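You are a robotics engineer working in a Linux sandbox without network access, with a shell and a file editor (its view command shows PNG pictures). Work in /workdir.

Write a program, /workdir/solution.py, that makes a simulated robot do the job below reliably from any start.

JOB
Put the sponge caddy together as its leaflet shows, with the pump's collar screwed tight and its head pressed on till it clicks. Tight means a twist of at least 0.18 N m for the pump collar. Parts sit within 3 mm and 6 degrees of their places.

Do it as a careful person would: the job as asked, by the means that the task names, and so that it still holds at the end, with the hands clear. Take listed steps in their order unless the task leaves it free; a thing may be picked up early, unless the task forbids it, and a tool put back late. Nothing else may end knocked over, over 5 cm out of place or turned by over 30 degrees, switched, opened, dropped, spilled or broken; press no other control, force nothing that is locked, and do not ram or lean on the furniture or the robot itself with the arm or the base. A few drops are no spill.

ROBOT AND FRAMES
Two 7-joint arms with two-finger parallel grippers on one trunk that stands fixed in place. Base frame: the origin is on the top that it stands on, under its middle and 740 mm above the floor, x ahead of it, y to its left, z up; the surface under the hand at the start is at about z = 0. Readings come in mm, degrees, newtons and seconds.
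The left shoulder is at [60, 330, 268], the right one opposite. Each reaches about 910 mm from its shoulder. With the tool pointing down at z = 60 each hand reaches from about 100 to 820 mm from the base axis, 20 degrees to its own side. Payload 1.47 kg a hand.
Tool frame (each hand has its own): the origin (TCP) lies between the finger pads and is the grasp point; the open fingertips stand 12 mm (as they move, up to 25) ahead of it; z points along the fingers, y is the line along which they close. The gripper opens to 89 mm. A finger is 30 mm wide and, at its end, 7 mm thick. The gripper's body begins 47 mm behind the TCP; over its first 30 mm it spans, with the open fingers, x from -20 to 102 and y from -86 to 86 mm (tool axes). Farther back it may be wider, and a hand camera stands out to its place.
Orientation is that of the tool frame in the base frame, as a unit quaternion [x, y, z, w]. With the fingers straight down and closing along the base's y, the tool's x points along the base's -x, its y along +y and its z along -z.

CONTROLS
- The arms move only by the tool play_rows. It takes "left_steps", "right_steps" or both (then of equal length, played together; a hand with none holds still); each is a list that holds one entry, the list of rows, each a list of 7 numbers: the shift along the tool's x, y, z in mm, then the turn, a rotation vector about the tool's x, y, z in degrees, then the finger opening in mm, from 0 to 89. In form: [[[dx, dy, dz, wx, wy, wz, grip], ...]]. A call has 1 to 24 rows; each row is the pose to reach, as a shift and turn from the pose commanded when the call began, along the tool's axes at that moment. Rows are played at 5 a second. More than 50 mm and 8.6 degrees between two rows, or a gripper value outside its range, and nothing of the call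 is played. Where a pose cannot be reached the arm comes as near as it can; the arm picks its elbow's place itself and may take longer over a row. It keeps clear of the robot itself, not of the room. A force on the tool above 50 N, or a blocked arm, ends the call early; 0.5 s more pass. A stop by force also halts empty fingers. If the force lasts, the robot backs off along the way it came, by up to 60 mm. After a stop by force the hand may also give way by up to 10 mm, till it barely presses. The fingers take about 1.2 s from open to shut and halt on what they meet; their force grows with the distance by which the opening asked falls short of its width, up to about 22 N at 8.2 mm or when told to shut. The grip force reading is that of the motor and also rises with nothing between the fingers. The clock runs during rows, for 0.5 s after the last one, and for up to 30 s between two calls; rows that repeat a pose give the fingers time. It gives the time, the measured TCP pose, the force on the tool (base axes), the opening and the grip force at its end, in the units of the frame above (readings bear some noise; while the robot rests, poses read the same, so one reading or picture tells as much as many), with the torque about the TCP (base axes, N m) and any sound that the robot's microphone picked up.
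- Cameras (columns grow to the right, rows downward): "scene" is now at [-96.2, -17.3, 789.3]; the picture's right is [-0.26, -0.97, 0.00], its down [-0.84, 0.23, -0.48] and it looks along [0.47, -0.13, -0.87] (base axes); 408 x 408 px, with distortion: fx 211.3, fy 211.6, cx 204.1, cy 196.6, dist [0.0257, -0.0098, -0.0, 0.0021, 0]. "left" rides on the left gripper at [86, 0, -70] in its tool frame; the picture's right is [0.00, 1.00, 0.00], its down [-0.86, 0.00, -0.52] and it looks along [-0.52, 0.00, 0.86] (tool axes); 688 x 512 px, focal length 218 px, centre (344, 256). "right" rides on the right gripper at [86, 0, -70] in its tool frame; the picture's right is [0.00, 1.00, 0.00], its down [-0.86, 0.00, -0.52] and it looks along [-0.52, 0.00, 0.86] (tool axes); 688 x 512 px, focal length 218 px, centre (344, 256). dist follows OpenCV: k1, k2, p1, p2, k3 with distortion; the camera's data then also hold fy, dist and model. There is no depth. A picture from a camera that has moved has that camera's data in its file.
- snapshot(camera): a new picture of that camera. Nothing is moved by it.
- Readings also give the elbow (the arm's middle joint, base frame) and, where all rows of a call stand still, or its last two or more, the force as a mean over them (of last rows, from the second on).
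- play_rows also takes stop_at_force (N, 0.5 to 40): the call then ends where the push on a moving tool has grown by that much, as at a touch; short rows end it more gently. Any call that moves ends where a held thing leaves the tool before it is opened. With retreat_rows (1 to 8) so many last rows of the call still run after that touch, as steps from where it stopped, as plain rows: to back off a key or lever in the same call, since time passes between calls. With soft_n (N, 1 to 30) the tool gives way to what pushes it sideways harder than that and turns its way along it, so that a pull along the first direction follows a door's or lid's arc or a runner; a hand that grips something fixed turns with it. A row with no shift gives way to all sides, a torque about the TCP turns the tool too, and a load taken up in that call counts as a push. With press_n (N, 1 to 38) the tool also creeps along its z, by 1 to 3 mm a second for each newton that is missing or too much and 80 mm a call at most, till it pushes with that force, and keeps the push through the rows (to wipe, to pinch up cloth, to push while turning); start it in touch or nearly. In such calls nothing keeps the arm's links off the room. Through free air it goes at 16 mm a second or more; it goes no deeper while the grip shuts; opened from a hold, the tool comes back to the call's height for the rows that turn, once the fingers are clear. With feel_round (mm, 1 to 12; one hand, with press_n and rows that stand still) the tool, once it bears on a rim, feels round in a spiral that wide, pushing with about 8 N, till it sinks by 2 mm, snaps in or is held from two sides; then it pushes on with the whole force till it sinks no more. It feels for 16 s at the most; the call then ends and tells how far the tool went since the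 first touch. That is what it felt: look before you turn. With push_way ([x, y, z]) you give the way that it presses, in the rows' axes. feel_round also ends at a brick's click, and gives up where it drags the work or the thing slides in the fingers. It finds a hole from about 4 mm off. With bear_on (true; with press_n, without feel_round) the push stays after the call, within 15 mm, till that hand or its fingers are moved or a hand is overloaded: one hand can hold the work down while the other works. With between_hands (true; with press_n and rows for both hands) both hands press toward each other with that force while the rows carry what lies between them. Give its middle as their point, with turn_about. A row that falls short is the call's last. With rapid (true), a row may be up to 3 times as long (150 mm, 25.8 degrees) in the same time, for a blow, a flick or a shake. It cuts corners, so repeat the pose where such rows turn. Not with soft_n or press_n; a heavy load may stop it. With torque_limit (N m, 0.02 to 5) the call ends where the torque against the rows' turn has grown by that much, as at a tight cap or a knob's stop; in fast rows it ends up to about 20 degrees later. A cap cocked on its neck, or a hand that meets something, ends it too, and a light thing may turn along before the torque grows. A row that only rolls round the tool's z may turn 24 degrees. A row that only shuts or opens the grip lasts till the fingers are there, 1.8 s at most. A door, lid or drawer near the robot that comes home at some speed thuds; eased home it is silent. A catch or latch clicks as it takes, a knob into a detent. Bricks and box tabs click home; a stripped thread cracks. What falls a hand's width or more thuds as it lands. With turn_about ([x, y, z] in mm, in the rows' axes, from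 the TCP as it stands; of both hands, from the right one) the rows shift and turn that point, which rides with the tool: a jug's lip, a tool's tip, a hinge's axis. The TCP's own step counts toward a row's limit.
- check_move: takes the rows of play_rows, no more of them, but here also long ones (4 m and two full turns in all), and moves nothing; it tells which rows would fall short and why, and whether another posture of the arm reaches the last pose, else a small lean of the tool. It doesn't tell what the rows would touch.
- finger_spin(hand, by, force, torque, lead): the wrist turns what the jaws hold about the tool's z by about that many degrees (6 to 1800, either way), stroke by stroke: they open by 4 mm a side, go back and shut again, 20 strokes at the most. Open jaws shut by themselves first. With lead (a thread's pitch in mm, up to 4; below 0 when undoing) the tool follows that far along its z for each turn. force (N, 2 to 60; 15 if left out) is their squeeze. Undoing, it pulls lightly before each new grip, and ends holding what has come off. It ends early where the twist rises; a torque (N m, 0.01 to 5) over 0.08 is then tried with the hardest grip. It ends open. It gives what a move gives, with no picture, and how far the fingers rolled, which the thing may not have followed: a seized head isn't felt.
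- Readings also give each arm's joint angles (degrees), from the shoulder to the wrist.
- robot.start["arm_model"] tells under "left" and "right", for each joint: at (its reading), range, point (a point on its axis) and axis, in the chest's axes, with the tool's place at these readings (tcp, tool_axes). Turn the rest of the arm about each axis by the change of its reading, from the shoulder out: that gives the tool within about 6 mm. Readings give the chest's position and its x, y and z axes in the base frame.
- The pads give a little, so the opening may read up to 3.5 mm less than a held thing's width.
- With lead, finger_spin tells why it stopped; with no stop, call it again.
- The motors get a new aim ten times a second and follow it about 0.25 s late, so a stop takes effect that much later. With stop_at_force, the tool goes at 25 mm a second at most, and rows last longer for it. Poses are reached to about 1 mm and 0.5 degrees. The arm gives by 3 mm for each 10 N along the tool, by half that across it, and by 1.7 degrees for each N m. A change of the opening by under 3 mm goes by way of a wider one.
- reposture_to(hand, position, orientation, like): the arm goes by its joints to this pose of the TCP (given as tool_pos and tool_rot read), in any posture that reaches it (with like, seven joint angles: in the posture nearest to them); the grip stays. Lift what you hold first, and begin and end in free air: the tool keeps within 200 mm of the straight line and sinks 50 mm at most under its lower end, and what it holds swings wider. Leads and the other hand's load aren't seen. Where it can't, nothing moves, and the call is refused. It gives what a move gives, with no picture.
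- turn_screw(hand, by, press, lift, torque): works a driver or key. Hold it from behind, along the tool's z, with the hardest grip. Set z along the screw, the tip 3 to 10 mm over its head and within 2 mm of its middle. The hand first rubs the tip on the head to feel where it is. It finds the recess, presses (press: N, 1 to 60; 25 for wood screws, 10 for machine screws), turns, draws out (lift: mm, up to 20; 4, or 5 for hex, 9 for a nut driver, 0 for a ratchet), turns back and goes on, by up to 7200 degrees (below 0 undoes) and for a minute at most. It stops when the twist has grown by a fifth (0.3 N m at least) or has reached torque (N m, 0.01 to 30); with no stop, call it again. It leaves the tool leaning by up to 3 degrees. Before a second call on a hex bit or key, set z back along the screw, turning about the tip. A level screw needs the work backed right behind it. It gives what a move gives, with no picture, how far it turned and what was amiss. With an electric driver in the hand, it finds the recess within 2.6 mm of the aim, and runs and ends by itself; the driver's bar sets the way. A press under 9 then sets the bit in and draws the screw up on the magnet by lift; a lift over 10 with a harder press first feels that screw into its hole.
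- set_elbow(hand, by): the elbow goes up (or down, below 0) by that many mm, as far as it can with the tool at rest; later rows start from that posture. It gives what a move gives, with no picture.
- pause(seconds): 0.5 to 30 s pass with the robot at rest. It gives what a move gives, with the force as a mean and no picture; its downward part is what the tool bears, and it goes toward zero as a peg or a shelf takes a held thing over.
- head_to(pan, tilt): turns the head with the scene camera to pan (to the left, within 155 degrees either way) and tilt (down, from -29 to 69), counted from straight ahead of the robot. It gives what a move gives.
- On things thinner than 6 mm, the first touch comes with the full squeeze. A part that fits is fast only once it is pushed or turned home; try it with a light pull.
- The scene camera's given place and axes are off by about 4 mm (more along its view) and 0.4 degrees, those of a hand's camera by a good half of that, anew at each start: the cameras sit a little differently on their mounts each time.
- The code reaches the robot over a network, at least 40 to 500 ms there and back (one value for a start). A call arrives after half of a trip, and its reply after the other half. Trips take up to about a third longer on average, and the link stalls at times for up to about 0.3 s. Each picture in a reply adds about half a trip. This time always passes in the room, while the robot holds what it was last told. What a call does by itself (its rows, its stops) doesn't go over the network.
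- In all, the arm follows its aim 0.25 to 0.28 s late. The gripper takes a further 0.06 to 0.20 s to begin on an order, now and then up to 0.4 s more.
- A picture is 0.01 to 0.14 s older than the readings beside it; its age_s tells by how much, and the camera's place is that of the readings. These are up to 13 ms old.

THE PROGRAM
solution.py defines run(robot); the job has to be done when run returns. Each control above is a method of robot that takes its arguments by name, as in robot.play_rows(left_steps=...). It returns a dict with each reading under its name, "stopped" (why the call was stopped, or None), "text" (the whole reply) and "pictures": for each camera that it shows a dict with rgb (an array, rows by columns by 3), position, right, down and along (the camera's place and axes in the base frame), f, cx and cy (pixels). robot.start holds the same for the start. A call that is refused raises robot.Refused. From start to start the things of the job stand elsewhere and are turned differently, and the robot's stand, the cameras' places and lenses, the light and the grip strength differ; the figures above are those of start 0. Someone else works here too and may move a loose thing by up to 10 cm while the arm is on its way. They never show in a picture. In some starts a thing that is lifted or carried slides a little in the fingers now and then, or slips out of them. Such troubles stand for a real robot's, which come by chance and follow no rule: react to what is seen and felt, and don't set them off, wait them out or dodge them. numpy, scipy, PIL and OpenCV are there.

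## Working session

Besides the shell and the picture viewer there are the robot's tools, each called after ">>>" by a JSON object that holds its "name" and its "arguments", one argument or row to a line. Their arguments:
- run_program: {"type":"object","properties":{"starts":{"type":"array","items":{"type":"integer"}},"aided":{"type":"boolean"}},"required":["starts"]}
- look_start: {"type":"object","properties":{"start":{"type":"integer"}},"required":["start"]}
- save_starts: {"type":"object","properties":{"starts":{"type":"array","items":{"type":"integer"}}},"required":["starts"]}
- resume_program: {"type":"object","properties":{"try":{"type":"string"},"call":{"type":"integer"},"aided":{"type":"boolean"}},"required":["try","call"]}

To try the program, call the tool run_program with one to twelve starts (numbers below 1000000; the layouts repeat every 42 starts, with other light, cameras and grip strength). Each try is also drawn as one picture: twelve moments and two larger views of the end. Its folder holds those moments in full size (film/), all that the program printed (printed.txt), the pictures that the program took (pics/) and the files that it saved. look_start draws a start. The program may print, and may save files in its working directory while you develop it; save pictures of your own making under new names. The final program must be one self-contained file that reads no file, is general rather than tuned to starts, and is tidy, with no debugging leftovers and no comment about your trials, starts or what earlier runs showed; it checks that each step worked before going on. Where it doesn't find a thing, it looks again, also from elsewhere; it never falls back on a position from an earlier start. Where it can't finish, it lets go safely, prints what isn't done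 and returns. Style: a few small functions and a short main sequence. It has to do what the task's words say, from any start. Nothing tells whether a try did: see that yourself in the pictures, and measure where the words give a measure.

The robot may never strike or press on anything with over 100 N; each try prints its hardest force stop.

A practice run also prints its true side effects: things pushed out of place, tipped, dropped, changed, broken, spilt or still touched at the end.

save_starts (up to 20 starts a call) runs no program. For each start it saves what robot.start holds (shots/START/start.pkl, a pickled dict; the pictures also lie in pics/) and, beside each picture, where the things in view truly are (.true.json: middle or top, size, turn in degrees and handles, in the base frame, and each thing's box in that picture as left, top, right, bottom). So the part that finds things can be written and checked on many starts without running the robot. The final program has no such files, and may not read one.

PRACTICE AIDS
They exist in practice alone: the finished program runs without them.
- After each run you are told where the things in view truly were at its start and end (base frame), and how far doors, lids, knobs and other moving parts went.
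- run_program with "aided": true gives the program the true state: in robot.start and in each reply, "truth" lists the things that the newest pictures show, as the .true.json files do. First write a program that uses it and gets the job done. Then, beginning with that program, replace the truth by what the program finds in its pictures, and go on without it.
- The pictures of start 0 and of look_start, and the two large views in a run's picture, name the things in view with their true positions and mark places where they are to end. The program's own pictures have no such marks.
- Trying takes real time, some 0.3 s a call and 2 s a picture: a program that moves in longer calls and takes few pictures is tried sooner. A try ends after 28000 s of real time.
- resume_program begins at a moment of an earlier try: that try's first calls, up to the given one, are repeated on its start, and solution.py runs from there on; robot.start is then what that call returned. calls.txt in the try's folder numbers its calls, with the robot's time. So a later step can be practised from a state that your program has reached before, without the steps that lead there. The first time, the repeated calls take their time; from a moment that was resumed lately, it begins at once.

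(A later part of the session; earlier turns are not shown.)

```bash
cd /workdir; ls; ls dev; wc -l dev/s[0-9]_*.py
```

```text
dev
pics
runs
shots
solution.py
start0
a.png
am27.py
cal27.pkl
cam.py
col.pkl
col.py
dv.py
fake.py
kin0.py
kin1.py
kin_t.py
leaf.png
lib0.py
mk.sh
mk0.sh
old_s1.txt
old_s2.txt
p1.py
p2.py
pl0.png
pl1.png
pl2.png
s0_head.py
s1_shapes.py
s2_vision.py
s3_arm.py
s4_scene.py
s5_plan.py
s6_job.py
sc0.png
sc1.png
sc2.png
sc3.png
t1.py
t2.py
t3.py
t4.py
t5.py
t6.py
t7.py
tr.py
truth.txt
  127 dev/s0_head.py
  257 dev/s1_shapes.py
  264 dev/s2_vision.py
  143 dev/s3_arm.py
  173 dev/s4_scene.py
  120 dev/s5_plan.py
   88 dev/s6_job.py
 1172 total
```

```bash
cd /workdir/dev; cat s0_head.py s1_shapes.py
```

```text
"""Puts the sponge caddy together in the order of its leaflet.

The hand cameras find the parts by matching edge and colour models. Every move is checked against a
height map of the table before it is made. Each part is looked at again before it is gripped, in the
fingers, and in its place. Lengths are in mm and angles in degrees; a pose is a 4 x 4 matrix.
"""
from dataclasses import dataclass
from functools import cache, cached_property

import cv2
import numpy as np
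from scipy import ndimage
from scipy.spatial.transform import Rotation

UP = np.array([0.0, 0.0, 1.0])


class Failed(Exception):
    """A step did not work."""


class Dropped(Failed):
    """The thing in the hand has slipped out."""


# ---------------------------------------------------------------- poses

def pose(xyz=(0, 0, 0), yaw=0.0, rot=None):
    """One pose, or many if the arguments are arrays."""
    rot = spin(UP, yaw) if rot is None else rot
    out = np.zeros(np.broadcast_shapes(np.shape(xyz)[:-1], np.shape(rot)[:-2]) + (4, 4))
    out[..., :3, :3], out[..., :3, 3], out[..., 3, 3] = rot, xyz, 1
    return out


def spin(axis, angle):
    """The rotation about a unit axis, for one angle or an array of them."""
    k = np.cross(np.eye(3), axis)
    a = np.radians(angle)[..., None, None]
    return np.eye(3) + np.sin(a) * k + (1 - np.cos(a)) * (k @ k)


def rotation(vector):
    vector = np.asarray(vector, float)
    return Rotation.from_rotvec(vector.reshape(-1, 3), degrees=True).as_matrix().reshape(vector.shape + (3,))


def rotvec(matrix):
    return Rotation.from_matrix(matrix).as_rotvec(degrees=True)


def tidy(matrix):
    """The rotation nearest to a matrix with rounded entries."""
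    return Rotation.from_matrix(matrix).as_matrix()


def aligning(goal, way):
    """The least rotation that turns one direction into the goal."""
    return Rotation.align_vectors([goal], [way])[0].as_matrix()


def inv(frame):
    return np.linalg.inv(frame)


def apply(frame, points):
    return np.asarray(points) @ np.swapaxes(frame[..., :3, :3], -1, -2) + frame[..., None, :3, 3]


def shifted(frame, by):
    return pose(by) @ frame


def nudged(frame, steps, basis):
    """The frame shifted and turned by steps (..., 6) along and about the axes of the pose basis."""
    return basis @ pose(steps[..., :3], rot=rotation(steps[..., 3:])) @ inv(basis) @ frame


def apart(first, second):
    """The distance and the angle between two poses."""
    return norm(first[:3, 3] - second[:3, 3]), norm(rotvec(first[:3, :3].T @ second[:3, :3]))


def downward(yaw, tilt=0.0):
    """The tool pointing down with its camera toward yaw, then its fingers tilted toward the camera's side."""
    return spin(UP, yaw) @ np.diag([1.0, -1, -1]) @ spin((0, 1, 0), tilt)


def yaw_of(frame):
    return np.degrees(np.arctan2(frame[..., 1, 0] - frame[..., 0, 1], frame[..., 0, 0] + frame[..., 1, 1]))


def wrap(angle, period=360):
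    return (angle + period / 2) % period - period / 2


def norm(vectors):
    return np.linalg.norm(vectors, axis=-1)


def unit(vectors):
    return vectors / np.maximum(norm(vectors), 1e-9)[..., None]


def lattice(*axes):
    return np.stack(np.meshgrid(*axes, indexing="ij"), -1).reshape(-1, len(axes)).astype(float)


def span(reach, step):
    count = int(round(reach / step))
    return step * np.arange(-count, count + 1)



def divide(low, high, step):
    count = max(1, int(round((high - low) / step)))
    return low + (np.arange(count) + 0.5) * (high - low) / count


def thinned(points, step):
    """The first point in each cube of this size."""
    return points[np.unique(np.floor(points / step) @ (1e8, 1e4, 1), return_index=True)[1]]


def some(points, count):
    """So many of the points, evenly picked."""
    return points[((np.arange(count) + 0.5) * len(points) / count).astype(int)]


# ---------------------------------------------------------------- shapes

@dataclass
class Box:
    x: tuple
    y: tuple
    z: tuple

    def corners(self):
        return lattice(self.x, self.y, self.z)

    def holds(self, points):
        low, high = np.transpose([self.x, self.y, self.z])
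        return np.all((points > low) & (points < high), -1)

    def skin(self, step):
        limits = [self.x, self.y, self.z]
        points = lattice(*[np.linspace(low, high, int(np.ceil((high - low) / step)) + 1) for low, high in limits])
        return points[~self.holds(points)]

    def creases(self, step):
        limits = [self.x, self.y, self.z]
        for axis, way in enumerate(np.eye(3)):
            along = divide(*limits[axis], step)
            for corner in lattice(*[(0,) if k == axis else limits[k] for k in range(3)]):
                yield corner + along[:, None] * way, np.tile(way, (len(along), 1))

    def contours(self, eye, step):
        return ()


class Turned:
    """A turned body: an outline of (radius, height) pairs round the z axis of its frame."""

    def __init__(self, outline, frame=np.eye(4)):
        self.outline, self.frame = np.array(outline, float), frame

    def corners(self):
        radius, heights = self.outline[:, 0].max(), self.outline[:, 1]
        return apply(self.frame, lattice((-radius, radius), (-radius, radius), (heights.min(), heights.max())))

    def holds(self, points):
        local = apply(inv(self.frame), points)
        radius, height = np.hypot(local[..., 0], local[..., 1]), local[..., 2]
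        inside = np.zeros(radius.shape, bool)
        for (r0, z0), (r1, z1) in zip(self.outline, np.roll(self.outline, -1, 0)):
            if z0 != z1:
                inside ^= ((z0 > height) != (z1 > height)) & (radius < r0 + (height - z0) * (r1 - r0) / (z1 - z0))
        return inside

    def creases(self, step):
        ways = unit(np.roll(self.outline, -1, 0) - self.outline)
        for (radius, height), bend in zip(self.outline, np.sum(ways * np.roll(ways, 1, 0), 1)):
            if radius > 0 and bend < 0.8:
                a = divide(0, 2 * np.pi, min(step / radius, 0.4))
                ring = np.column_stack([radius * np.cos(a), radius * np.sin(a), np.full(len(a), height)])
                yield apply(self.frame, ring), unit(np.cross(UP, ring)) @ self.frame[:3, :3].T

    def contours(self, eye, step):
        """Where the sight lines from the eye graze the outside."""
        eye = apply(inv(self.frame), eye)[0]
        for start, end in zip(self.outline, self.outline[1:]):
            way = unit(end - start)
            if way[1] > 0.1:
                radius, height = (start + divide(0, norm(end - start), step)[:, None] * way).T
                cos = (start[0] + way[0] / way[1] * (eye[2] - start[1])) / max(np.hypot(*eye[:2]), 1e-6)
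                for side in (-1, 1) if abs(cos) < 0.97 else ():
                    a = np.arctan2(eye[1], eye[0]) + side * np.arccos(cos)
                    out = np.array([np.cos(a), np.sin(a), 0])
                    yield (apply(self.frame, radius[:, None] * out + height[:, None] * UP),
                           np.tile(self.frame[:3, :3] @ (way[0] * out + way[1] * UP), (len(radius), 1)))


def joined(pieces):
    pieces = list(pieces) or [(np.zeros((0, 3)), np.zeros((0, 3)))]
    return np.vstack([piece[0] for piece in pieces]), np.vstack([piece[1] for piece in pieces])


def rod(start, end, radius):
    way = np.subtract(end, start, dtype=float)
    return Turned([(0, 0), (radius, 0), (radius, norm(way)), (0, norm(way))], pose(start, rot=aligning(way, UP)))


def tube(x, y, inner, outer, z):
    return Turned([(inner, z[0]), (outer, z[0]), (outer, z[1]), (inner, z[1])], pose((x, y, 0)))


class Shape:
    """A rigid thing made of solids. It looks the same after a turn by period about z (0: after any).

    Its first paint is the one at the point mark. When it has fallen over, one of the directions lies is up."""

    def __init__(self, paints, solids, period=360, mark=None, lies=()):
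        self.paints, self.solids, self.period, self.lies = tuple(paints.split()), solids, period, lies
        corners = np.vstack([solid.corners() for solid in solids])
        self.low, self.high = corners.min(0), corners.max(0)
        self.middle, self.size = (self.low + self.high) / 2, self.high - self.low
        self.mark = self.middle if mark is None else np.array(mark, float)
        self.step = np.clip(self.size.max() / 30, 2, 4)
        self.sketched = {}

    def twin(self, frame, like):
        """Of the poses that look the same as this one, the one nearest to like."""
        turn = yaw_of(inv(frame) @ like)
        return frame @ pose(yaw=turn - wrap(turn, self.period) if self.period else turn)

    def twins(self, frame):
        """Poses that look the same as this one; of a round thing on its side, one has a level y axis."""
        first = np.degrees(np.arctan2(frame[2, 1], frame[2, 0])) if not self.period and frame[2, 2] < 0.99 else 0
        return frame @ pose(yaw=first + np.arange(0, 360, self.period or 15))

    def holds(self, points):
        return np.any([solid.holds(points) for solid in self.solids], 0)

    @cached_property
    def cells(self):
        """Which cubic millimetres are filled, with an empty border."""
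        cells = np.zeros(np.ceil(self.size).astype(int) + 2, bool)
        for solid in self.solids:
            corners = solid.corners() - self.low + 1
            block = tuple(slice(int(a), int(np.ceil(b))) for a, b in zip(corners.min(0), corners.max(0)))
            cells[block] |= solid.holds(np.moveaxis(np.mgrid[block], 0, -1) + self.low - 0.499)
        return cells

    @cached_property
    def core(self):
        return ndimage.minimum_filter(self.cells, 3)

    @cached_property
    def filling(self):
        return np.argwhere(self.cells) + self.low - 0.5

    @cached_property
    def skin(self):
        return thinned(np.argwhere(self.cells & ~self.core) + self.low - 0.5, 1.4)

    @cached_property
    def hull(self):
        """A few points that stand for the whole thing when it is checked against obstacles."""
        return thinned(np.vstack([self.creases[0], self.skin]), np.clip(self.size.max() / 12, 6, 12))

    @cached_property
    def creases(self):
        """Points on the sharp edges and the edges' directions there."""
        points, ways = joined(crease for solid in self.solids for crease in solid.creases(self.step))
        first = np.where(np.abs(ways[:, 2:]) > 0.9, (1.0, 0, 0), unit(np.cross(ways, UP)))
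        second = np.cross(ways, first)
        around = np.radians(np.arange(15, 360, 30))
        filled = sum(self.holds(points + 0.3 * (np.cos(a) * first + np.sin(a) * second)) * 1 for a in around)
        sharp = (filled > 0) & (filled < 12) & (filled != 6)
        return points[sharp], ways[sharp]

    @cached_property
    def rests(self):
        """The poses in which the thing can be on a table, upright first."""
        points = np.vstack([self.creases[0], self.skin])
        return [pose((0, 0, -min(points @ up)), rot=aligning(UP, up)) for up in unit(np.array([UP, *self.lies]))]

    def edges(self, eye):
        """The edge points that can be seen from the eye (in the shape's frame), and their directions."""
        points, ways = joined([self.creases, *(line for solid in self.solids for line in solid.contours(eye, self.step))])
        seen = ~self.hides(points, eye)
        return points[seen], ways[seen]

    def hides(self, points, eye):
        """Whether the shape lies between each point and the eye."""
        ways = unit(eye - points) + 1e-9
        cuts = np.sort([(self.low - points) / ways, (self.high - points) / ways], 0)
        near, far = np.maximum(cuts[0].max(1), 0.5), np.minimum(cuts[1].min(1), norm(eye - points))
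        hidden = near < far
        if hidden.any():
            along = np.linspace(near[hidden], far[hidden], int((far - near).max()) + 2).T
            samples = points[hidden, None] + along[..., None] * ways[hidden, None]
            index = tuple(np.moveaxis((samples - self.low + 1).astype(int), -1, 0))
            deep = self.core[index].any(1)
            unsure = self.cells[index] & ~deep[:, None]
            unsure[unsure] = self.holds(samples[unsure])
            hidden[hidden] = deep | unsure.any(1)
        return hidden

    def sketch(self, direction):
        """How it looks from one of DIRECTIONS: points on edges, a step along them, inside and just outside."""
        if direction not in self.sketched:
            eye = self.middle + 300 * DIRECTIONS[direction]
            points, ways = self.edges(eye)
            aside = 4 * unit(np.cross(ways, eye - points))
            beside = np.vstack([points + aside, points - aside])
            outside = beside[~self.hides(2 * beside - eye, eye)]
            self.sketched[direction] = np.vstack([some(points, EDGES), some(points + ways, EDGES),
                                                  some(self.filling, PATCHES), some(outside, PATCHES)], dtype="f4")
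        return self.sketched[direction]


EDGES, PATCHES = 64, 28
SIDE, TOP = (1, 0, 0), (0, 0, -1)
DIRECTIONS = unit(Box((-1, 1), (-1, 1), (-1, 1)).skin(0.4))

BASE = Shape("cream", [
    Box((-114, 114), (-50.5, 50.5), (0, 5)),
    *[Box(x, (-50.5, 50.5), (5, 54)) for x in ((-49, -43.2), (43.2, 49))],
    *[Box(x, (-50.5, 36), (5, 21.5)) for x in ((-43.2, -39.4), (39.4, 43.2))],
    *[Box(x, y, (low, 54)) for x in ((-43.2, 19.3), (24.7, 43.2)) for y, low in (((36, 50.5), 5), ((-50.5, -36), 21.5))],
    Box((19.3, 24.7), (41.3, 50.5), (5, 54)), Box((19.3, 24.7), (-50.5, -41.3), (21.5, 54)),
    Box((19.3, 24.7), (36, 41.3), (5, 25)), Box((19.3, 24.7), (-41.3, -36), (21.5, 25)),
    *[Turned([(0, 5), (31.2, 5), (31.2, 34.5), (27, 34.5), (27, 8), (0, 8)], pose((x, 0, 0))) for x in (-81.5, 81.5)],
    *[tube(x, 40.6, 4.7, 8.3, (5, 36)) for x in (-98, 98)]])
PAN = Shape("slate", [
    Box((-38.3, 38.3), (-28.7, 56.5), (0, 2.5)), Box((-35.5, 35.5), (53.8, 56.5), (2.5, 13.5)),
    *[Box(x, (-28.7, 56.5), (2.5, 13.5)) for x in ((-38.3, -35.5), (35.5, 38.3))],
    Box((-44, 44), (-32.6, -28.7), (0, 21)), Box((-7, 7), (-56.5, -32.6), (0, 19.5))],
    mark=(0, 12, 8), lies=[(0, -0.09, -1)])
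GRID = Shape("steel slate", [Box((-42, 42), (-35, 35), (0, 3)), Box((-5, 5), (-11, 11), (3, 32.5))], 180,
             mark=(0, 0, 3), lies=[(0, -0.78, -0.63), (0.62, 0, -0.78)])
DIVIDER = Shape("teal", [Box((-2, 2), (-40, 40), (0, 50))], 180, lies=[SIDE])
FLASK = Shape("amber", [Turned([(0, 0), (26, 0), (26, 86), (22, 92), (13.5, 97), (13.5, 112), (10, 112), (10, 90),
                                (0, 90)])], 0, lies=[SIDE])
PUMP = Shape("white", [Turned([(0, 0), (2.5, 0), (2.5, 59), (4, 59), (8, 63), (8, 90), (13, 90), (13, 92), (8, 92),
                               (8, 110), (3.5, 110), (3.5, 132), (0, 132)])], 0, mark=(0, 0, 90), lies=[(1, 0, 0.11)])
COLLAR = Shape("black", [Turned([(14, 0), (17, 0), (17, 19), (8.5, 19), (8.5, 16), (14, 16)])], 0, lies=[SIDE, TOP])
HEAD = Shape("black", [Turned([(3.5, 0), (11, 0), (11, 14), (13.2, 14), (13.2, 20.3), (0, 21), (0, 12), (3.5, 12)]),
                       rod((12, 0, 17), (40.5, 0, 17), 3.5)], mark=(0, 0, 12),
             lies=[(-0.25, 0.96, 0.16), (-0.25, -0.96, 0.16), TOP])
POT = Shape("teal", [Turned([(0, 0), (26, 0), (26, 48), (23, 48), (23, 3), (0, 3)])], 0, lies=[SIDE, TOP])
BRUSH = Shape("wood bristle", [Turned([(0, 0), (19.5, 0), (19.5, 25), (20.5, 25), (20.5, 37), (11, 45), (10, 50),
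                                       (12, 56), (15.5, 61), (15.5, 73), (13, 77.5), (7, 79.6), (0, 80)])], 0,
              lies=[(1, 0, -0.07)])
RAIL = Shape("teal steel", [*[rod((x, 0, 0), (x, 0, 120), 4) for x in (-98, 98)],
                            *[rod((x * 98, 0, 120), (x * 83, 0, 135), 4) for x in (-1, 1)],
                            rod((-83, 0, 135), (83, 0, 135), 4), rod((-30, 0, 135), (30, 0, 135), 7)], 180,
             mark=(0, 0, 135), lies=[(0, 1, 0.02)])
RAIL_BLOCK = Shape("wood", [Box((-120, 120), (-30, 30), (0, 34))], 180)
DIVIDER_BLOCK = Shape("wood", [Box((-24, 24), (-30, 30), (0, 22))], 180)
PUMP_STAND = Shape("wood", [Turned([(0, 0), (30, 0), (30, 8), (19.5, 10), (19.5, 100), (9, 100), (9, 8), (0, 8)])], 0)


def fingertip(opening):
    """How far the fingertips stand ahead of the grasp point."""
    return np.sqrt(55 ** 2 - (opening / 2 - 8.5) ** 2) - 29.7


def hand_boxes(opening):
    """The fingers, and the rest of the hand, as boxes in the tool frame."""
    half, tip = opening / 2, fingertip(opening)

    def pair(x, y, z):
        return [Box(x, y, z), Box(x, (-y[1], -y[0]), z)]

    return (pair((-15, 15), (half, half + 7), (tip - 39, tip))
            + pair((-10, 10), (half + 7, half + 13), (tip - 40, tip - 9)),
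            pair((-16, 16), (half + 2, half + 24), (tip - 58, tip - 39))
            + pair((-16, 16), (max(half - 12, 0), half + 42), (-90, tip - 56))
            + [Box((-22, 22), (-45, 45), (-77, -47)), Box((-40, 40), (-55, 55), (-130, -62))])


CAMERA_BOX = Box((40, 116), (-23, 23), (-115, -55))
```

```bash
cd /workdir/dev; cat s2_vision.py s3_arm.py
```

```text
# ---------------------------------------------------------------- pictures

PAINTS = {  # warmth, greenness and brightness against the table top, each as (middle, spread)
    "cream": ((0.0, 0.06), (0.01, 0.03), (-0.2, 0.7)), "white": ((-0.03, 0.06), (0.0, 0.03), (0.0, 0.45)),
    "mat": ((-0.35, 0.06), (-0.01, 0.025), (-0.5, 0.5)), "slate": ((-0.33, 0.08), (-0.02, 0.03), (-1.3, 0.4)),
    "black": ((-0.3, 0.14), (-0.02, 0.04), (-1.7, 0.45)), "steel": ((-0.1, 0.08), (-0.01, 0.03), (-0.5, 0.5)),
    "wood": ((0.32, 0.08), (0.03, 0.03), (-0.7, 0.6)), "bristle": ((0.25, 0.12), (0.11, 0.05), (-1.2, 0.5)),
    "amber": ((0.95, 0.25), (0.0, 0.09), (-1.1, 0.6)), "teal": ((-1.0, 0.3), (0.43, 0.14), (-1.2, 0.9))}


def shades(rgb):
    red, green, blue = np.moveaxis(np.log(rgb + np.float32(6)), -1, 0)
    return np.stack([red - blue, green - (red + blue) / 2, (red + green + blue) / 3], -1)


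def blurred(image, sigma):
    return cv2.GaussianBlur(image, (0, 0), sigma) if sigma else image


def stated_pose(picture):
    return pose(picture["position"], rot=tidy(np.column_stack([picture["right"], picture["down"], picture["along"]])))


class Camera:
    """A hand camera: its stated place on the tool, the measured error of that place, and its colour cast."""

    def __init__(self, picture, tool):
        self.mount = inv(tool) @ stated_pose(picture)
        self.error = np.zeros(6)
        seen = shades(picture["rgb"][:420:4, ::4]).reshape(-1, 3)
        self.table_shade = np.median(seen[seen[:, 2] > np.percentile(seen[:, 2], 60)], 0)


class View:
    """One picture of a hand camera."""

    def __init__(self, picture, camera, opening):
        self.camera, self.stated, self.opening = camera, stated_pose(picture), opening
        self.focal, self.centre = float(picture["f"]), np.float32([picture["cx"], picture["cy"]]) - 0.5
        self.tool = self.stated @ inv(camera.mount)
        self.rgb = np.asarray(picture["rgb"], np.uint8)
        self.size = self.rgb.shape[1::-1]
        self.kept = {}

    @property
    def frame(self):
        return self.stated @ pose(self.camera.error[:3], rot=rotation(self.camera.error[3:]))

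    @property
    def eye(self):
        return self.frame[:3, 3]

    def pixels(self, local):
        return local[..., :2] * (self.focal / np.maximum(local[..., 2:], 1)) + self.centre

    def project(self, points):
        return self.pixels(apply(inv(self.frame), points))

    def spots(self, local):
        """The flat index of the pixel that shows each point (camera frame); outside ones fall on the border."""
        pixels = (self.pixels(local) + 0.5).astype(np.int32)
        return pixels[..., 1].clip(0, self.size[1] - 1) * self.size[0] + pixels[..., 0].clip(0, self.size[0] - 1)

    def shows(self, points, cover):
        local = apply(inv(self.frame), points)
        return (local[..., 2] > 10) & (local[..., 2] < cover.take(self.spots(local)))

    def read(self, image, pixels):
        flat = pixels.reshape(len(pixels), -1, 2).astype(np.float32)
        out = cv2.remap(image, flat, None, cv2.INTER_CUBIC, borderMode=cv2.BORDER_REPLICATE)
        return out.reshape(pixels.shape[:-1] + image.shape[2:])

    @cached_property
    def smooth(self):
        return blurred(self.rgb.astype(np.float32), 0.6)

    @cached_property
    def own_cover(self):
        """How far the camera can see in each pixel before it meets its own hand or the picture's border."""
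        depth = np.pad(np.full(np.subtract(self.size, 6)[::-1], 9999, np.float32), 3)
        for box in sum(hand_boxes(self.opening), [])[::-1]:
            local = apply(inv(self.frame) @ self.tool, box.skin(10))
            outline = cv2.convexHull(self.pixels(local[local[:, 2] > 5]).astype(np.int32))
            depth = np.minimum(depth, cv2.fillConvexPoly(np.full_like(depth, 9999), outline, local[:, 2].mean()))
        return cv2.erode(depth, np.ones((3, 3)))

    def cover(self, things):
        """The same with these things in the way as well."""
        depth = np.full(self.size[::-1], 9999, np.float32)
        for thing in things:
            local = apply((inv(self.frame) @ thing.pose).astype("f4"), thing.shape.skin.astype("f4"))
            local = local[local[:, 2] > 10]
            np.minimum.at(depth.reshape(-1), self.spots(local), local[:, 2] + np.float32(5))
        return np.minimum(cv2.erode(depth, np.ones((3, 3))), self.own_cover)

    def likeness(self, paints):
        """How well each pixel's colour fits one of the paints, from 0 to 1."""
        if paints not in self.kept:
            shade = shades(self.smooth) - self.camera.table_shade
            shade[..., 0] += 0.16 * shade[..., 2]  # shadows are warmer
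            misfit = np.min([np.square((shade - model[0]) / model[1]).sum(-1)
                             for model in (np.float32(PAINTS[paint]).T for paint in paints)], 0)
            self.kept[paints] = 1 / (1 + np.square(misfit / 4))
        return self.kept[paints]

    def grain(self, blur):
        """The edge at each pixel as a complex number: its clearness, at twice its direction's angle."""
        if blur not in self.kept:
            image = np.log(self.smooth + 15)
            across, down = (cv2.Sobel(image, cv2.CV_32F, *order) / 8 for order in ((1, 0), (0, 1)))
            edge = np.square(down - 1j * across).sum(-1)
            edge /= np.abs(edge) + 0.004
            self.kept[blur] = (1 + blur / 4) * (blurred(edge.real.copy(), blur) + 1j * blurred(edge.imag.copy(), blur))
        return self.kept[blur]


def rate(shape, frames, looks, slack=0.0):
    """How well the looks, each a view with its cover, bear out the shape at each pose, from 0 to 1.

    Edges count if they are within about slack mm. Also gives how many views' worth of the shape were seen."""
    total, worth = np.zeros(len(frames)), np.zeros(len(frames))
    for view, cover in looks:
        placed = (inv(view.frame) @ frames).astype("f4")
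        middles = apply(placed, shape.middle)[:, 0]
        inside = np.flatnonzero(np.all(np.abs(view.pixels(middles) - view.centre) < view.centre + 40, 1))
        for chosen in np.array_split(inside, len(inside) // 2000 + 1) if len(inside) else ():
            toward = -(middles[chosen, None] @ placed[chosen, :3, :3])[:, 0]
            directions, which = np.unique(np.argmax(toward @ DIRECTIONS.T, 1), return_inverse=True)
            local = apply(placed[chosen], np.array([shape.sketch(direction) for direction in directions])[which])
            blur = min(round(slack * view.focal / np.median(norm(middles[inside]))), 4)
            score, share = rate_sketches(view, cover, local, shape.paints, blur)
            total[chosen] += share * score
            worth[chosen] += share
    return total / (worth + 0.1 * np.sqrt(len(looks))), worth


def rate_sketches(view, cover, local, paints, blur):
    spots = view.spots(local)
    seen = (local[..., 2] > 10) & (local[..., 2] < cover.take(spots))

    def mean(values, part):
        return np.sum(values * seen[:, part], 1) / (seen[:, part].sum(1) + 1)

    edges, inside, outside = slice(0, EDGES), slice(-2 * PATCHES, -PATCHES), slice(-PATCHES, None)
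    along = (view.pixels(local[:, EDGES:2 * EDGES]) - view.pixels(local[:, edges])).view(np.complex64)[..., 0]
    agreement = (view.grain(blur).take(spots[:, edges]) * along.conj() / (along + 1e-6)).real
    likeness = view.likeness(paints).take(spots[:, inside.start:])
    colour = mean(likeness[:, :PATCHES], inside) - 0.5 * mean(likeness[:, PATCHES:], outside)
    return 0.65 * mean(agreement, edges) + 0.35 * colour, seen[:, edges].mean(1)


def improve(shape, frames, looks, spread, axes=np.eye(3)):
    """The best pose near any of these, and its rating. Spread: how far to try along and about the axes."""
    chance = np.random.default_rng(0)
    for scale in (1, 0.7, 0.5, 0.3, 0.2, 0.1):
        steps = chance.normal(size=(len(frames), max(30, 300 // len(frames)), 6)) * spread * scale
        steps[:, 0] = 0
        basis = pose(apply(frames, shape.middle), rot=axes)
        tried = nudged(frames[:, None], steps, basis)
        scores = rate(shape, tried.reshape(-1, 4, 4), looks, 0.5 * scale * max(spread[:3]))[0].reshape(len(frames), -1)
        best = np.argsort(-scores.max(1))[:max(1, len(frames) * 2 // 3)]
        frames = tried[best, scores[best].argmax(1)]
    scores = rate(shape, frames, looks)[0]
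    return frames[scores.argmax()], scores.max()


def likely_spots(shape, height, looks, area):
    """The points at this height over the area where the views show the shape's first paint among edges."""
    radius = np.clip(np.sort(shape.size)[1] / 2, 10, 35)
    points = lattice(*area, [height])
    total, worth = 0, 0.5
    for view, cover in looks:
        blur = radius * view.focal / max(view.eye[2] - height, 100)
        image = blurred(view.likeness(shape.paints[:1]), blur / 3) * np.sqrt(blurred(np.abs(view.grain(0)), blur))
        seen = view.shows(points, cover)
        total, worth = total + seen * image.take(view.spots(apply(inv(view.frame), points))), worth + seen
    merit = (total / worth).reshape(len(area[0]), -1)
    peaks = np.flatnonzero(merit == ndimage.maximum_filter(merit, int(radius / 2.5)))
    peaks = peaks[np.argsort(-merit.take(peaks))[:12]]
    around = span(0.6 * radius, 4 + radius / 20)
    return (points[peaks, None] + lattice(around, around, [0])).reshape(-1, 3)


def guesses(shape, rest, looks, area):
    """The most promising poses in which the shape lies on the table like this."""
    mark = apply(rest, shape.mark)[0]
    period = shape.period if abs(rest[2, 2]) > 0.99 else 360
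    yaws = np.arange(0, period or 1, np.clip(1000 / shape.size.max(), 6, 15))
    frames = (pose(likely_spots(shape, mark[2], looks, area)[:, None], yaws) @ shifted(rest, -mark)).reshape(-1, 4, 4)
    frames = frames[np.argsort(-rate(shape, frames, looks, 2.5)[0])[:600]]
    return frames[np.sort(np.unique(np.round(frames[:, :2] / (0.4, 0.4, 0.4, 15)), axis=0, return_index=True)[1])[:24]]


def edge_offsets(view, points, normals, reach):
    """How far along its normal (pixels) the best picture edge lies from each point, and how clear it is."""
    steps = span(reach + 1, 0.25)
    line = view.project(points)[:, None] + steps[:, None] * normals[:, None]
    aside = 0.8 * normals[:, None, ::-1] * (1, -1)
    colours = sum(view.read(view.smooth, line + k * aside) for k in (-1, 0, 1)) / 3
    slope = norm(colours[:, 4:] - colours[:, :-4])
    clear = np.tanh(slope / (0.12 * (colours.mean((1, 2))[:, None] + 25)))
    steps = steps[3:-3]
    peak = (slope[:, 1:-1] >= slope[:, :-2]) & (slope[:, 1:-1] > slope[:, 2:])
    merit = peak * clear[:, 1:-1] * np.exp(-0.5 * (steps / (0.7 * reach)) ** 2)
    best, rows = merit.argmax(1), np.arange(len(points))
    before, at, after = (slope[rows, best + k] for k in range(3))
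    fraction = np.clip(0.5 * (before - after) / np.minimum(before - 2 * at + after, -1e-6), -0.5, 0.5)
    return steps[best] + 0.25 * fraction, (merit[rows, best] > 0) * clear[rows, best + 1]


def pixel_slopes(view, points, normals, basis):
    """How many pixels each point moves along its normal per step along and about the axes of basis."""
    local = apply(inv(view.frame), points)
    slope = np.column_stack([normals, -np.sum(normals * local[:, :2], 1) / local[:, 2]]) * view.focal / local[:, 2:]
    slope = slope @ view.frame[:3, :3].T @ basis[:3, :3]
    return np.hstack([slope, np.radians(np.cross(apply(inv(basis), points), slope))])


MAT = np.array([355.0, 610.0])


def find_mat(views):
    """The pose of the work mat's middle, its x axis pointing away from the robot."""
    best = pose((400, 0, 0))
    for reach, step, turns in ((700, 8, span(88, 4)), (420, 2.5, span(3, 0.4))):
        floor, found = lattice(span(reach, step), span(reach, step), [0]), []
        for frame in best @ pose(yaw=turns):
            points, evidence = apply(frame, floor), 0
            for view in views:
                mat, table = (view.likeness((paint,)).take(view.spots(apply(inv(view.frame), points)))
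                              for paint in ("mat", "cream"))
                evidence = evidence + view.shows(points, view.own_cover) * (mat - 0.5 * table - 0.1)
            sums = cv2.blur(evidence.reshape(len(span(reach, step)), -1), tuple(np.int32(MAT[::-1] / step) | 1),
                            borderType=cv2.BORDER_CONSTANT)
            found.append((sums.max(), frame @ pose(floor[sums.argmax()])))
        score, best = max(found, key=lambda entry: entry[0])
    if score < 0.1:
        raise Failed("the work mat was not found")
    return best


def stereo_points(first, second):
    """The points in space that two views side by side agree on."""
    across = unit(second.eye - first.eye)
    down = unit(np.cross(first.frame[:3, 2], across))
    frame = pose(first.eye, rot=np.column_stack([across, down, np.cross(across, down)]))
    lens, shifts = np.array([[first.focal, 0, first.centre[0]], [0, first.focal, first.centre[1]], [0, 0, 1]]), 160
    padded = lens + [[0, 0, shifts], [0, 0, 0], [0, 0, 0]]

    def levelled(view, image):
        return cv2.warpPerspective(image, padded @ frame[:3, :3].T @ view.frame[:3, :3] @ inv(lens),
                                   (view.size[0] + shifts, view.size[1]))

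    left, right = (levelled(view, (255 * np.sqrt(view.smooth / 255)).astype(np.uint8)) for view in (first, second))
    free = [cv2.erode(levelled(view, (view.own_cover > 999).astype(np.uint8)), np.ones((9, 9))) for view in (first, second)]
    shift = cv2.StereoSGBM_create(0, shifts, 5, 300, 2400, 1, 31, 15, 60, 1).compute(left, right) / 16
    clear = np.abs(cv2.Sobel(left.mean(-1), cv2.CV_64F, 1, 0)) > 30
    rows, columns = np.nonzero((shift > 12) & clear & (free[0] > 0))
    partners = np.round(columns - shift[rows, columns]).astype(int)
    depth = first.focal * norm(second.eye - first.eye) / shift[rows, columns]
    points = apply(frame, np.column_stack([columns, rows, np.ones(len(rows))]) @ inv(padded).T * depth[:, None])
    return points[free[1][rows, partners] > 0]


# ---------------------------------------------------------------- arms

# Balls that cover the links: a joint, then twice a joint's axis and how far to go along it.
LINKS = np.array([(1, 1, 85, 2, 0), (1, 1, 85, 2, 80), (1, 1, 70, 2, 150), (1, 1, 0, 2, 220), (3, 3, 25, 4, 0),
                  (3, 3, -22, 4, 0), (3, 3, -68, 4, 0), (3, 3, -68, 4, 60), (5, 3, -68, 4, -230), (5, 3, 0, 4, -230),
                  (5, 3, 0, 4, -170), (5, 5, -20, 4, -115), (5, 5, -35, 4, -60), (5, 5, -40, 4, 0), (5, 5, 20, 4, 0),
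                  (6, 5, 0, 6, -100), (6, 5, 0, 6, -50), (6, 5, 0, 6, 0)])
UPPER_ARM = 4
# Where the search for a posture starts: the elbow's swing and the first two wrist angles.
STANCES = np.array([(0, 0, 60), (35, 0, 60), (-35, 0, 60), (70, 0, 60), (-70, 0, 60), (0, 110, 90), (0, -110, 90),
                    (25, 150, -20), (-25, -150, -20)])


class Chain:
    """The joints of one arm. Postures are arrays (..., 7) of joint angles."""

    def __init__(self, start, hand):
        model = start["arm_model"][hand]
        chest = pose(start["chest position"], rot=tidy(np.transpose(start["chest axes"])))
        self.points, self.axes = apply(chest, model["point"]), unit(model["axis"] @ chest[:3, :3].T)
        self.tool = chest @ pose(model["tcp"], rot=tidy(np.transpose(model["tool_axes"])))
        self.zero, self.limits = np.array(model["at"]), np.transpose(model["range"])
        self.shoulder, self.sense = self.points[1], np.sign(self.axes[0, 2])

    def forward(self, postures):
        """Each joint's point and axis, and the tool's pose."""
        turn, shift = np.eye(3), np.zeros(postures.shape[:-1] + (3,))
        points, axes = [], []
        for point, axis, angle in zip(self.points, self.axes, np.moveaxis(postures - self.zero, -1, 0)):
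            points.append(turn @ point + shift)
            turn = turn @ spin(axis, angle)
            axes.append(turn @ axis)
            shift = points[-1] - turn @ point
        return np.stack(points, -2), np.stack(axes, -2), pose(shift, rot=turn) @ self.tool

    def balls(self, postures):
        """The middles of the balls that cover the links, and the tool's pose."""
        points, axes, tool = self.forward(postures)
        joint, first, first_by, second, second_by = LINKS.T
        return points[..., joint, :] + self.sense * (axes[..., first, :] * first_by[:, None]
                                                     + axes[..., second, :] * second_by[:, None]), tool

    def approach(self, postures, goals, rounds=8, free=np.ones(7)):
        """The postures moved to the goals with the least motion of the free joints, and which got there."""
        for _ in range(rounds):
            points, axes, tool = self.forward(postures)
            turn = goals[:, :3, :3] @ np.swapaxes(tool[:, :3, :3], 1, 2)
            error = np.hstack([(goals - tool)[:, :3, 3] / 500, np.radians(rotvec(turn))])
            slopes = np.concatenate([np.cross(axes, tool[:, None, :3, 3] - points) / 500, axes], 2) * free[:, None]
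            damped = np.swapaxes(slopes, 1, 2) @ slopes + 1e-4 * np.eye(6)
            step = np.degrees(slopes @ np.linalg.solve(damped, error[..., None]))[..., 0]
            postures = postures + step * np.minimum(1, 20 / np.abs(step).max(1, keepdims=True).clip(1e-9))
        return postures, norm(error) < 0.002

    def solve(self, goals, stances):
        """A posture for each goal in its stance, and which got there."""
        reach = goals[:, :3, 3] - 200 * goals[:, :3, 2] - self.shoulder
        postures = np.tile([0.0, 0, 0, 120, 0, 0, 0], (len(goals), 1))
        postures[:, [2, 4, 5]] = stances
        postures[:, 0] = self.sense * np.degrees(np.arctan2(reach[:, 1], reach[:, 0])) - stances[:, 0]
        postures[:, 6] = self.sense * yaw_of(inv(self.forward(postures)[2]) @ goals)
        postures, there = self.approach(postures, goals, 16, np.arange(7) != 2)
        return wrap(postures), there

    def strain(self, postures):
        """How awkward the postures are; without end at or past a joint's limit or with the arm stretched out."""
        slack = np.minimum(postures - self.limits[0], self.limits[1] - postures)
        slack[..., 3] = np.minimum(slack[..., 3] + 3, postures[..., 3] - 25)
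        strain = np.abs(postures) @ (0, 0, 1 / 50, 0, 1 / 80, 0, 1 / 600) + 8 / slack.min(-1).clip(1)
        return np.where(slack.min(-1) > 7, strain, np.inf)


class Arm:
    """One arm, its newest readings and what it holds."""

    def __init__(self, robot, name):
        self.robot, self.name, self.chain = robot, name, Chain(robot.start, name)
        self.load, self.opening, self.parked = None, 89.0, False
        self.note(robot.start)
        self.camera = Camera(robot.start["pictures"][name], self.tool)

    def note(self, reply):
        def reading(key):
            return np.array(reply[f"{self.name}_{key}"])

        self.tool = pose(reading("tool_pos"), rot=Rotation.from_quat(reading("tool_rot")).as_matrix())
        self.posture, self.width = reading("joint angles"), float(reading("gripper_width"))
        self.force, self.torque = reading("contact_force"), reading("wrist_torque")
        self.stopped, self.heard = reply["stopped"], str(reply.get("heard", ""))

    def call(self, control, **arguments):
        before, width = self.tool, self.width
        self.parked = False
        try:
            self.note(getattr(self.robot, control)(**arguments))
        except self.robot.Refused as refusal:
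            raise Failed(f"the {self.name} arm refused a move: {refusal}") from None
        if self.load:
            self.load.carry(self.tool @ inv(before))
            if self.width < width / 2 or "left the tool" in str(self.stopped):
                raise Dropped(f"the {self.load.name} slipped out of the fingers")

    def play(self, path, **options):
        """Plays the tool poses as rows; tells whether they ran to their end."""
        for first in range(0, len(path), 24):
            local = inv(self.tool) @ path[first:first + 24]
            rows = np.column_stack([local[:, :3, 3], rotvec(local[:, :3, :3]), np.full(len(local), self.opening)])
            self.call("play_rows", **{f"{self.name}_steps": [rows.round(3).tolist()]}, **options)
            if self.stopped:
                return False
        return True

    def glide(self, *goals, step=30.0, hold=2, **options):
        """Moves along straight lines through the goals; tells whether nothing stopped it."""
        path = [self.tool]
        for goal in goals:
            last, (distance, angle) = path[-1], apart(path[-1], goal)
            shares = np.linspace(0, 1, int(max(distance / step, angle / 8)) + 2)[1:, None]
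            turns = rotation(shares * rotvec(last[:3, :3].T @ goal[:3, :3]))
            path += list(pose(last[:3, 3] + shares * (goal - last)[:3, 3], rot=last[:3, :3] @ turns))
        return self.play(np.array(path[1:] + path[-1:] * hold), **options)

    def move(self, *goals, **options):
        """A glide that has to get there."""
        if not self.glide(*goals, **options) or apart(self.tool, goals[-1])[0] > 6:
            raise Failed(f"the {self.name} hand did not get where it should: {self.stopped or 'out of reach'}")

    def swing(self, posture):
        """Goes to a posture with all joints turning evenly."""
        goal = self.chain.forward(posture)[2]
        self.call("reposture_to", hand=self.name, position=goal[:3, 3].tolist(), like=posture.tolist(),
                  orientation=Rotation.from_matrix(goal[:3, :3]).as_quat().tolist())
        if self.stopped:
            raise Failed(f"the {self.name} arm was stopped: {self.stopped}")

    def grip(self, opening):
        self.opening = float(min(opening, 89))
        self.play(self.tool[None])

    def picture(self):
        return View(self.robot.snapshot(camera=self.name)["pictures"][self.name], self.camera, self.width)
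```

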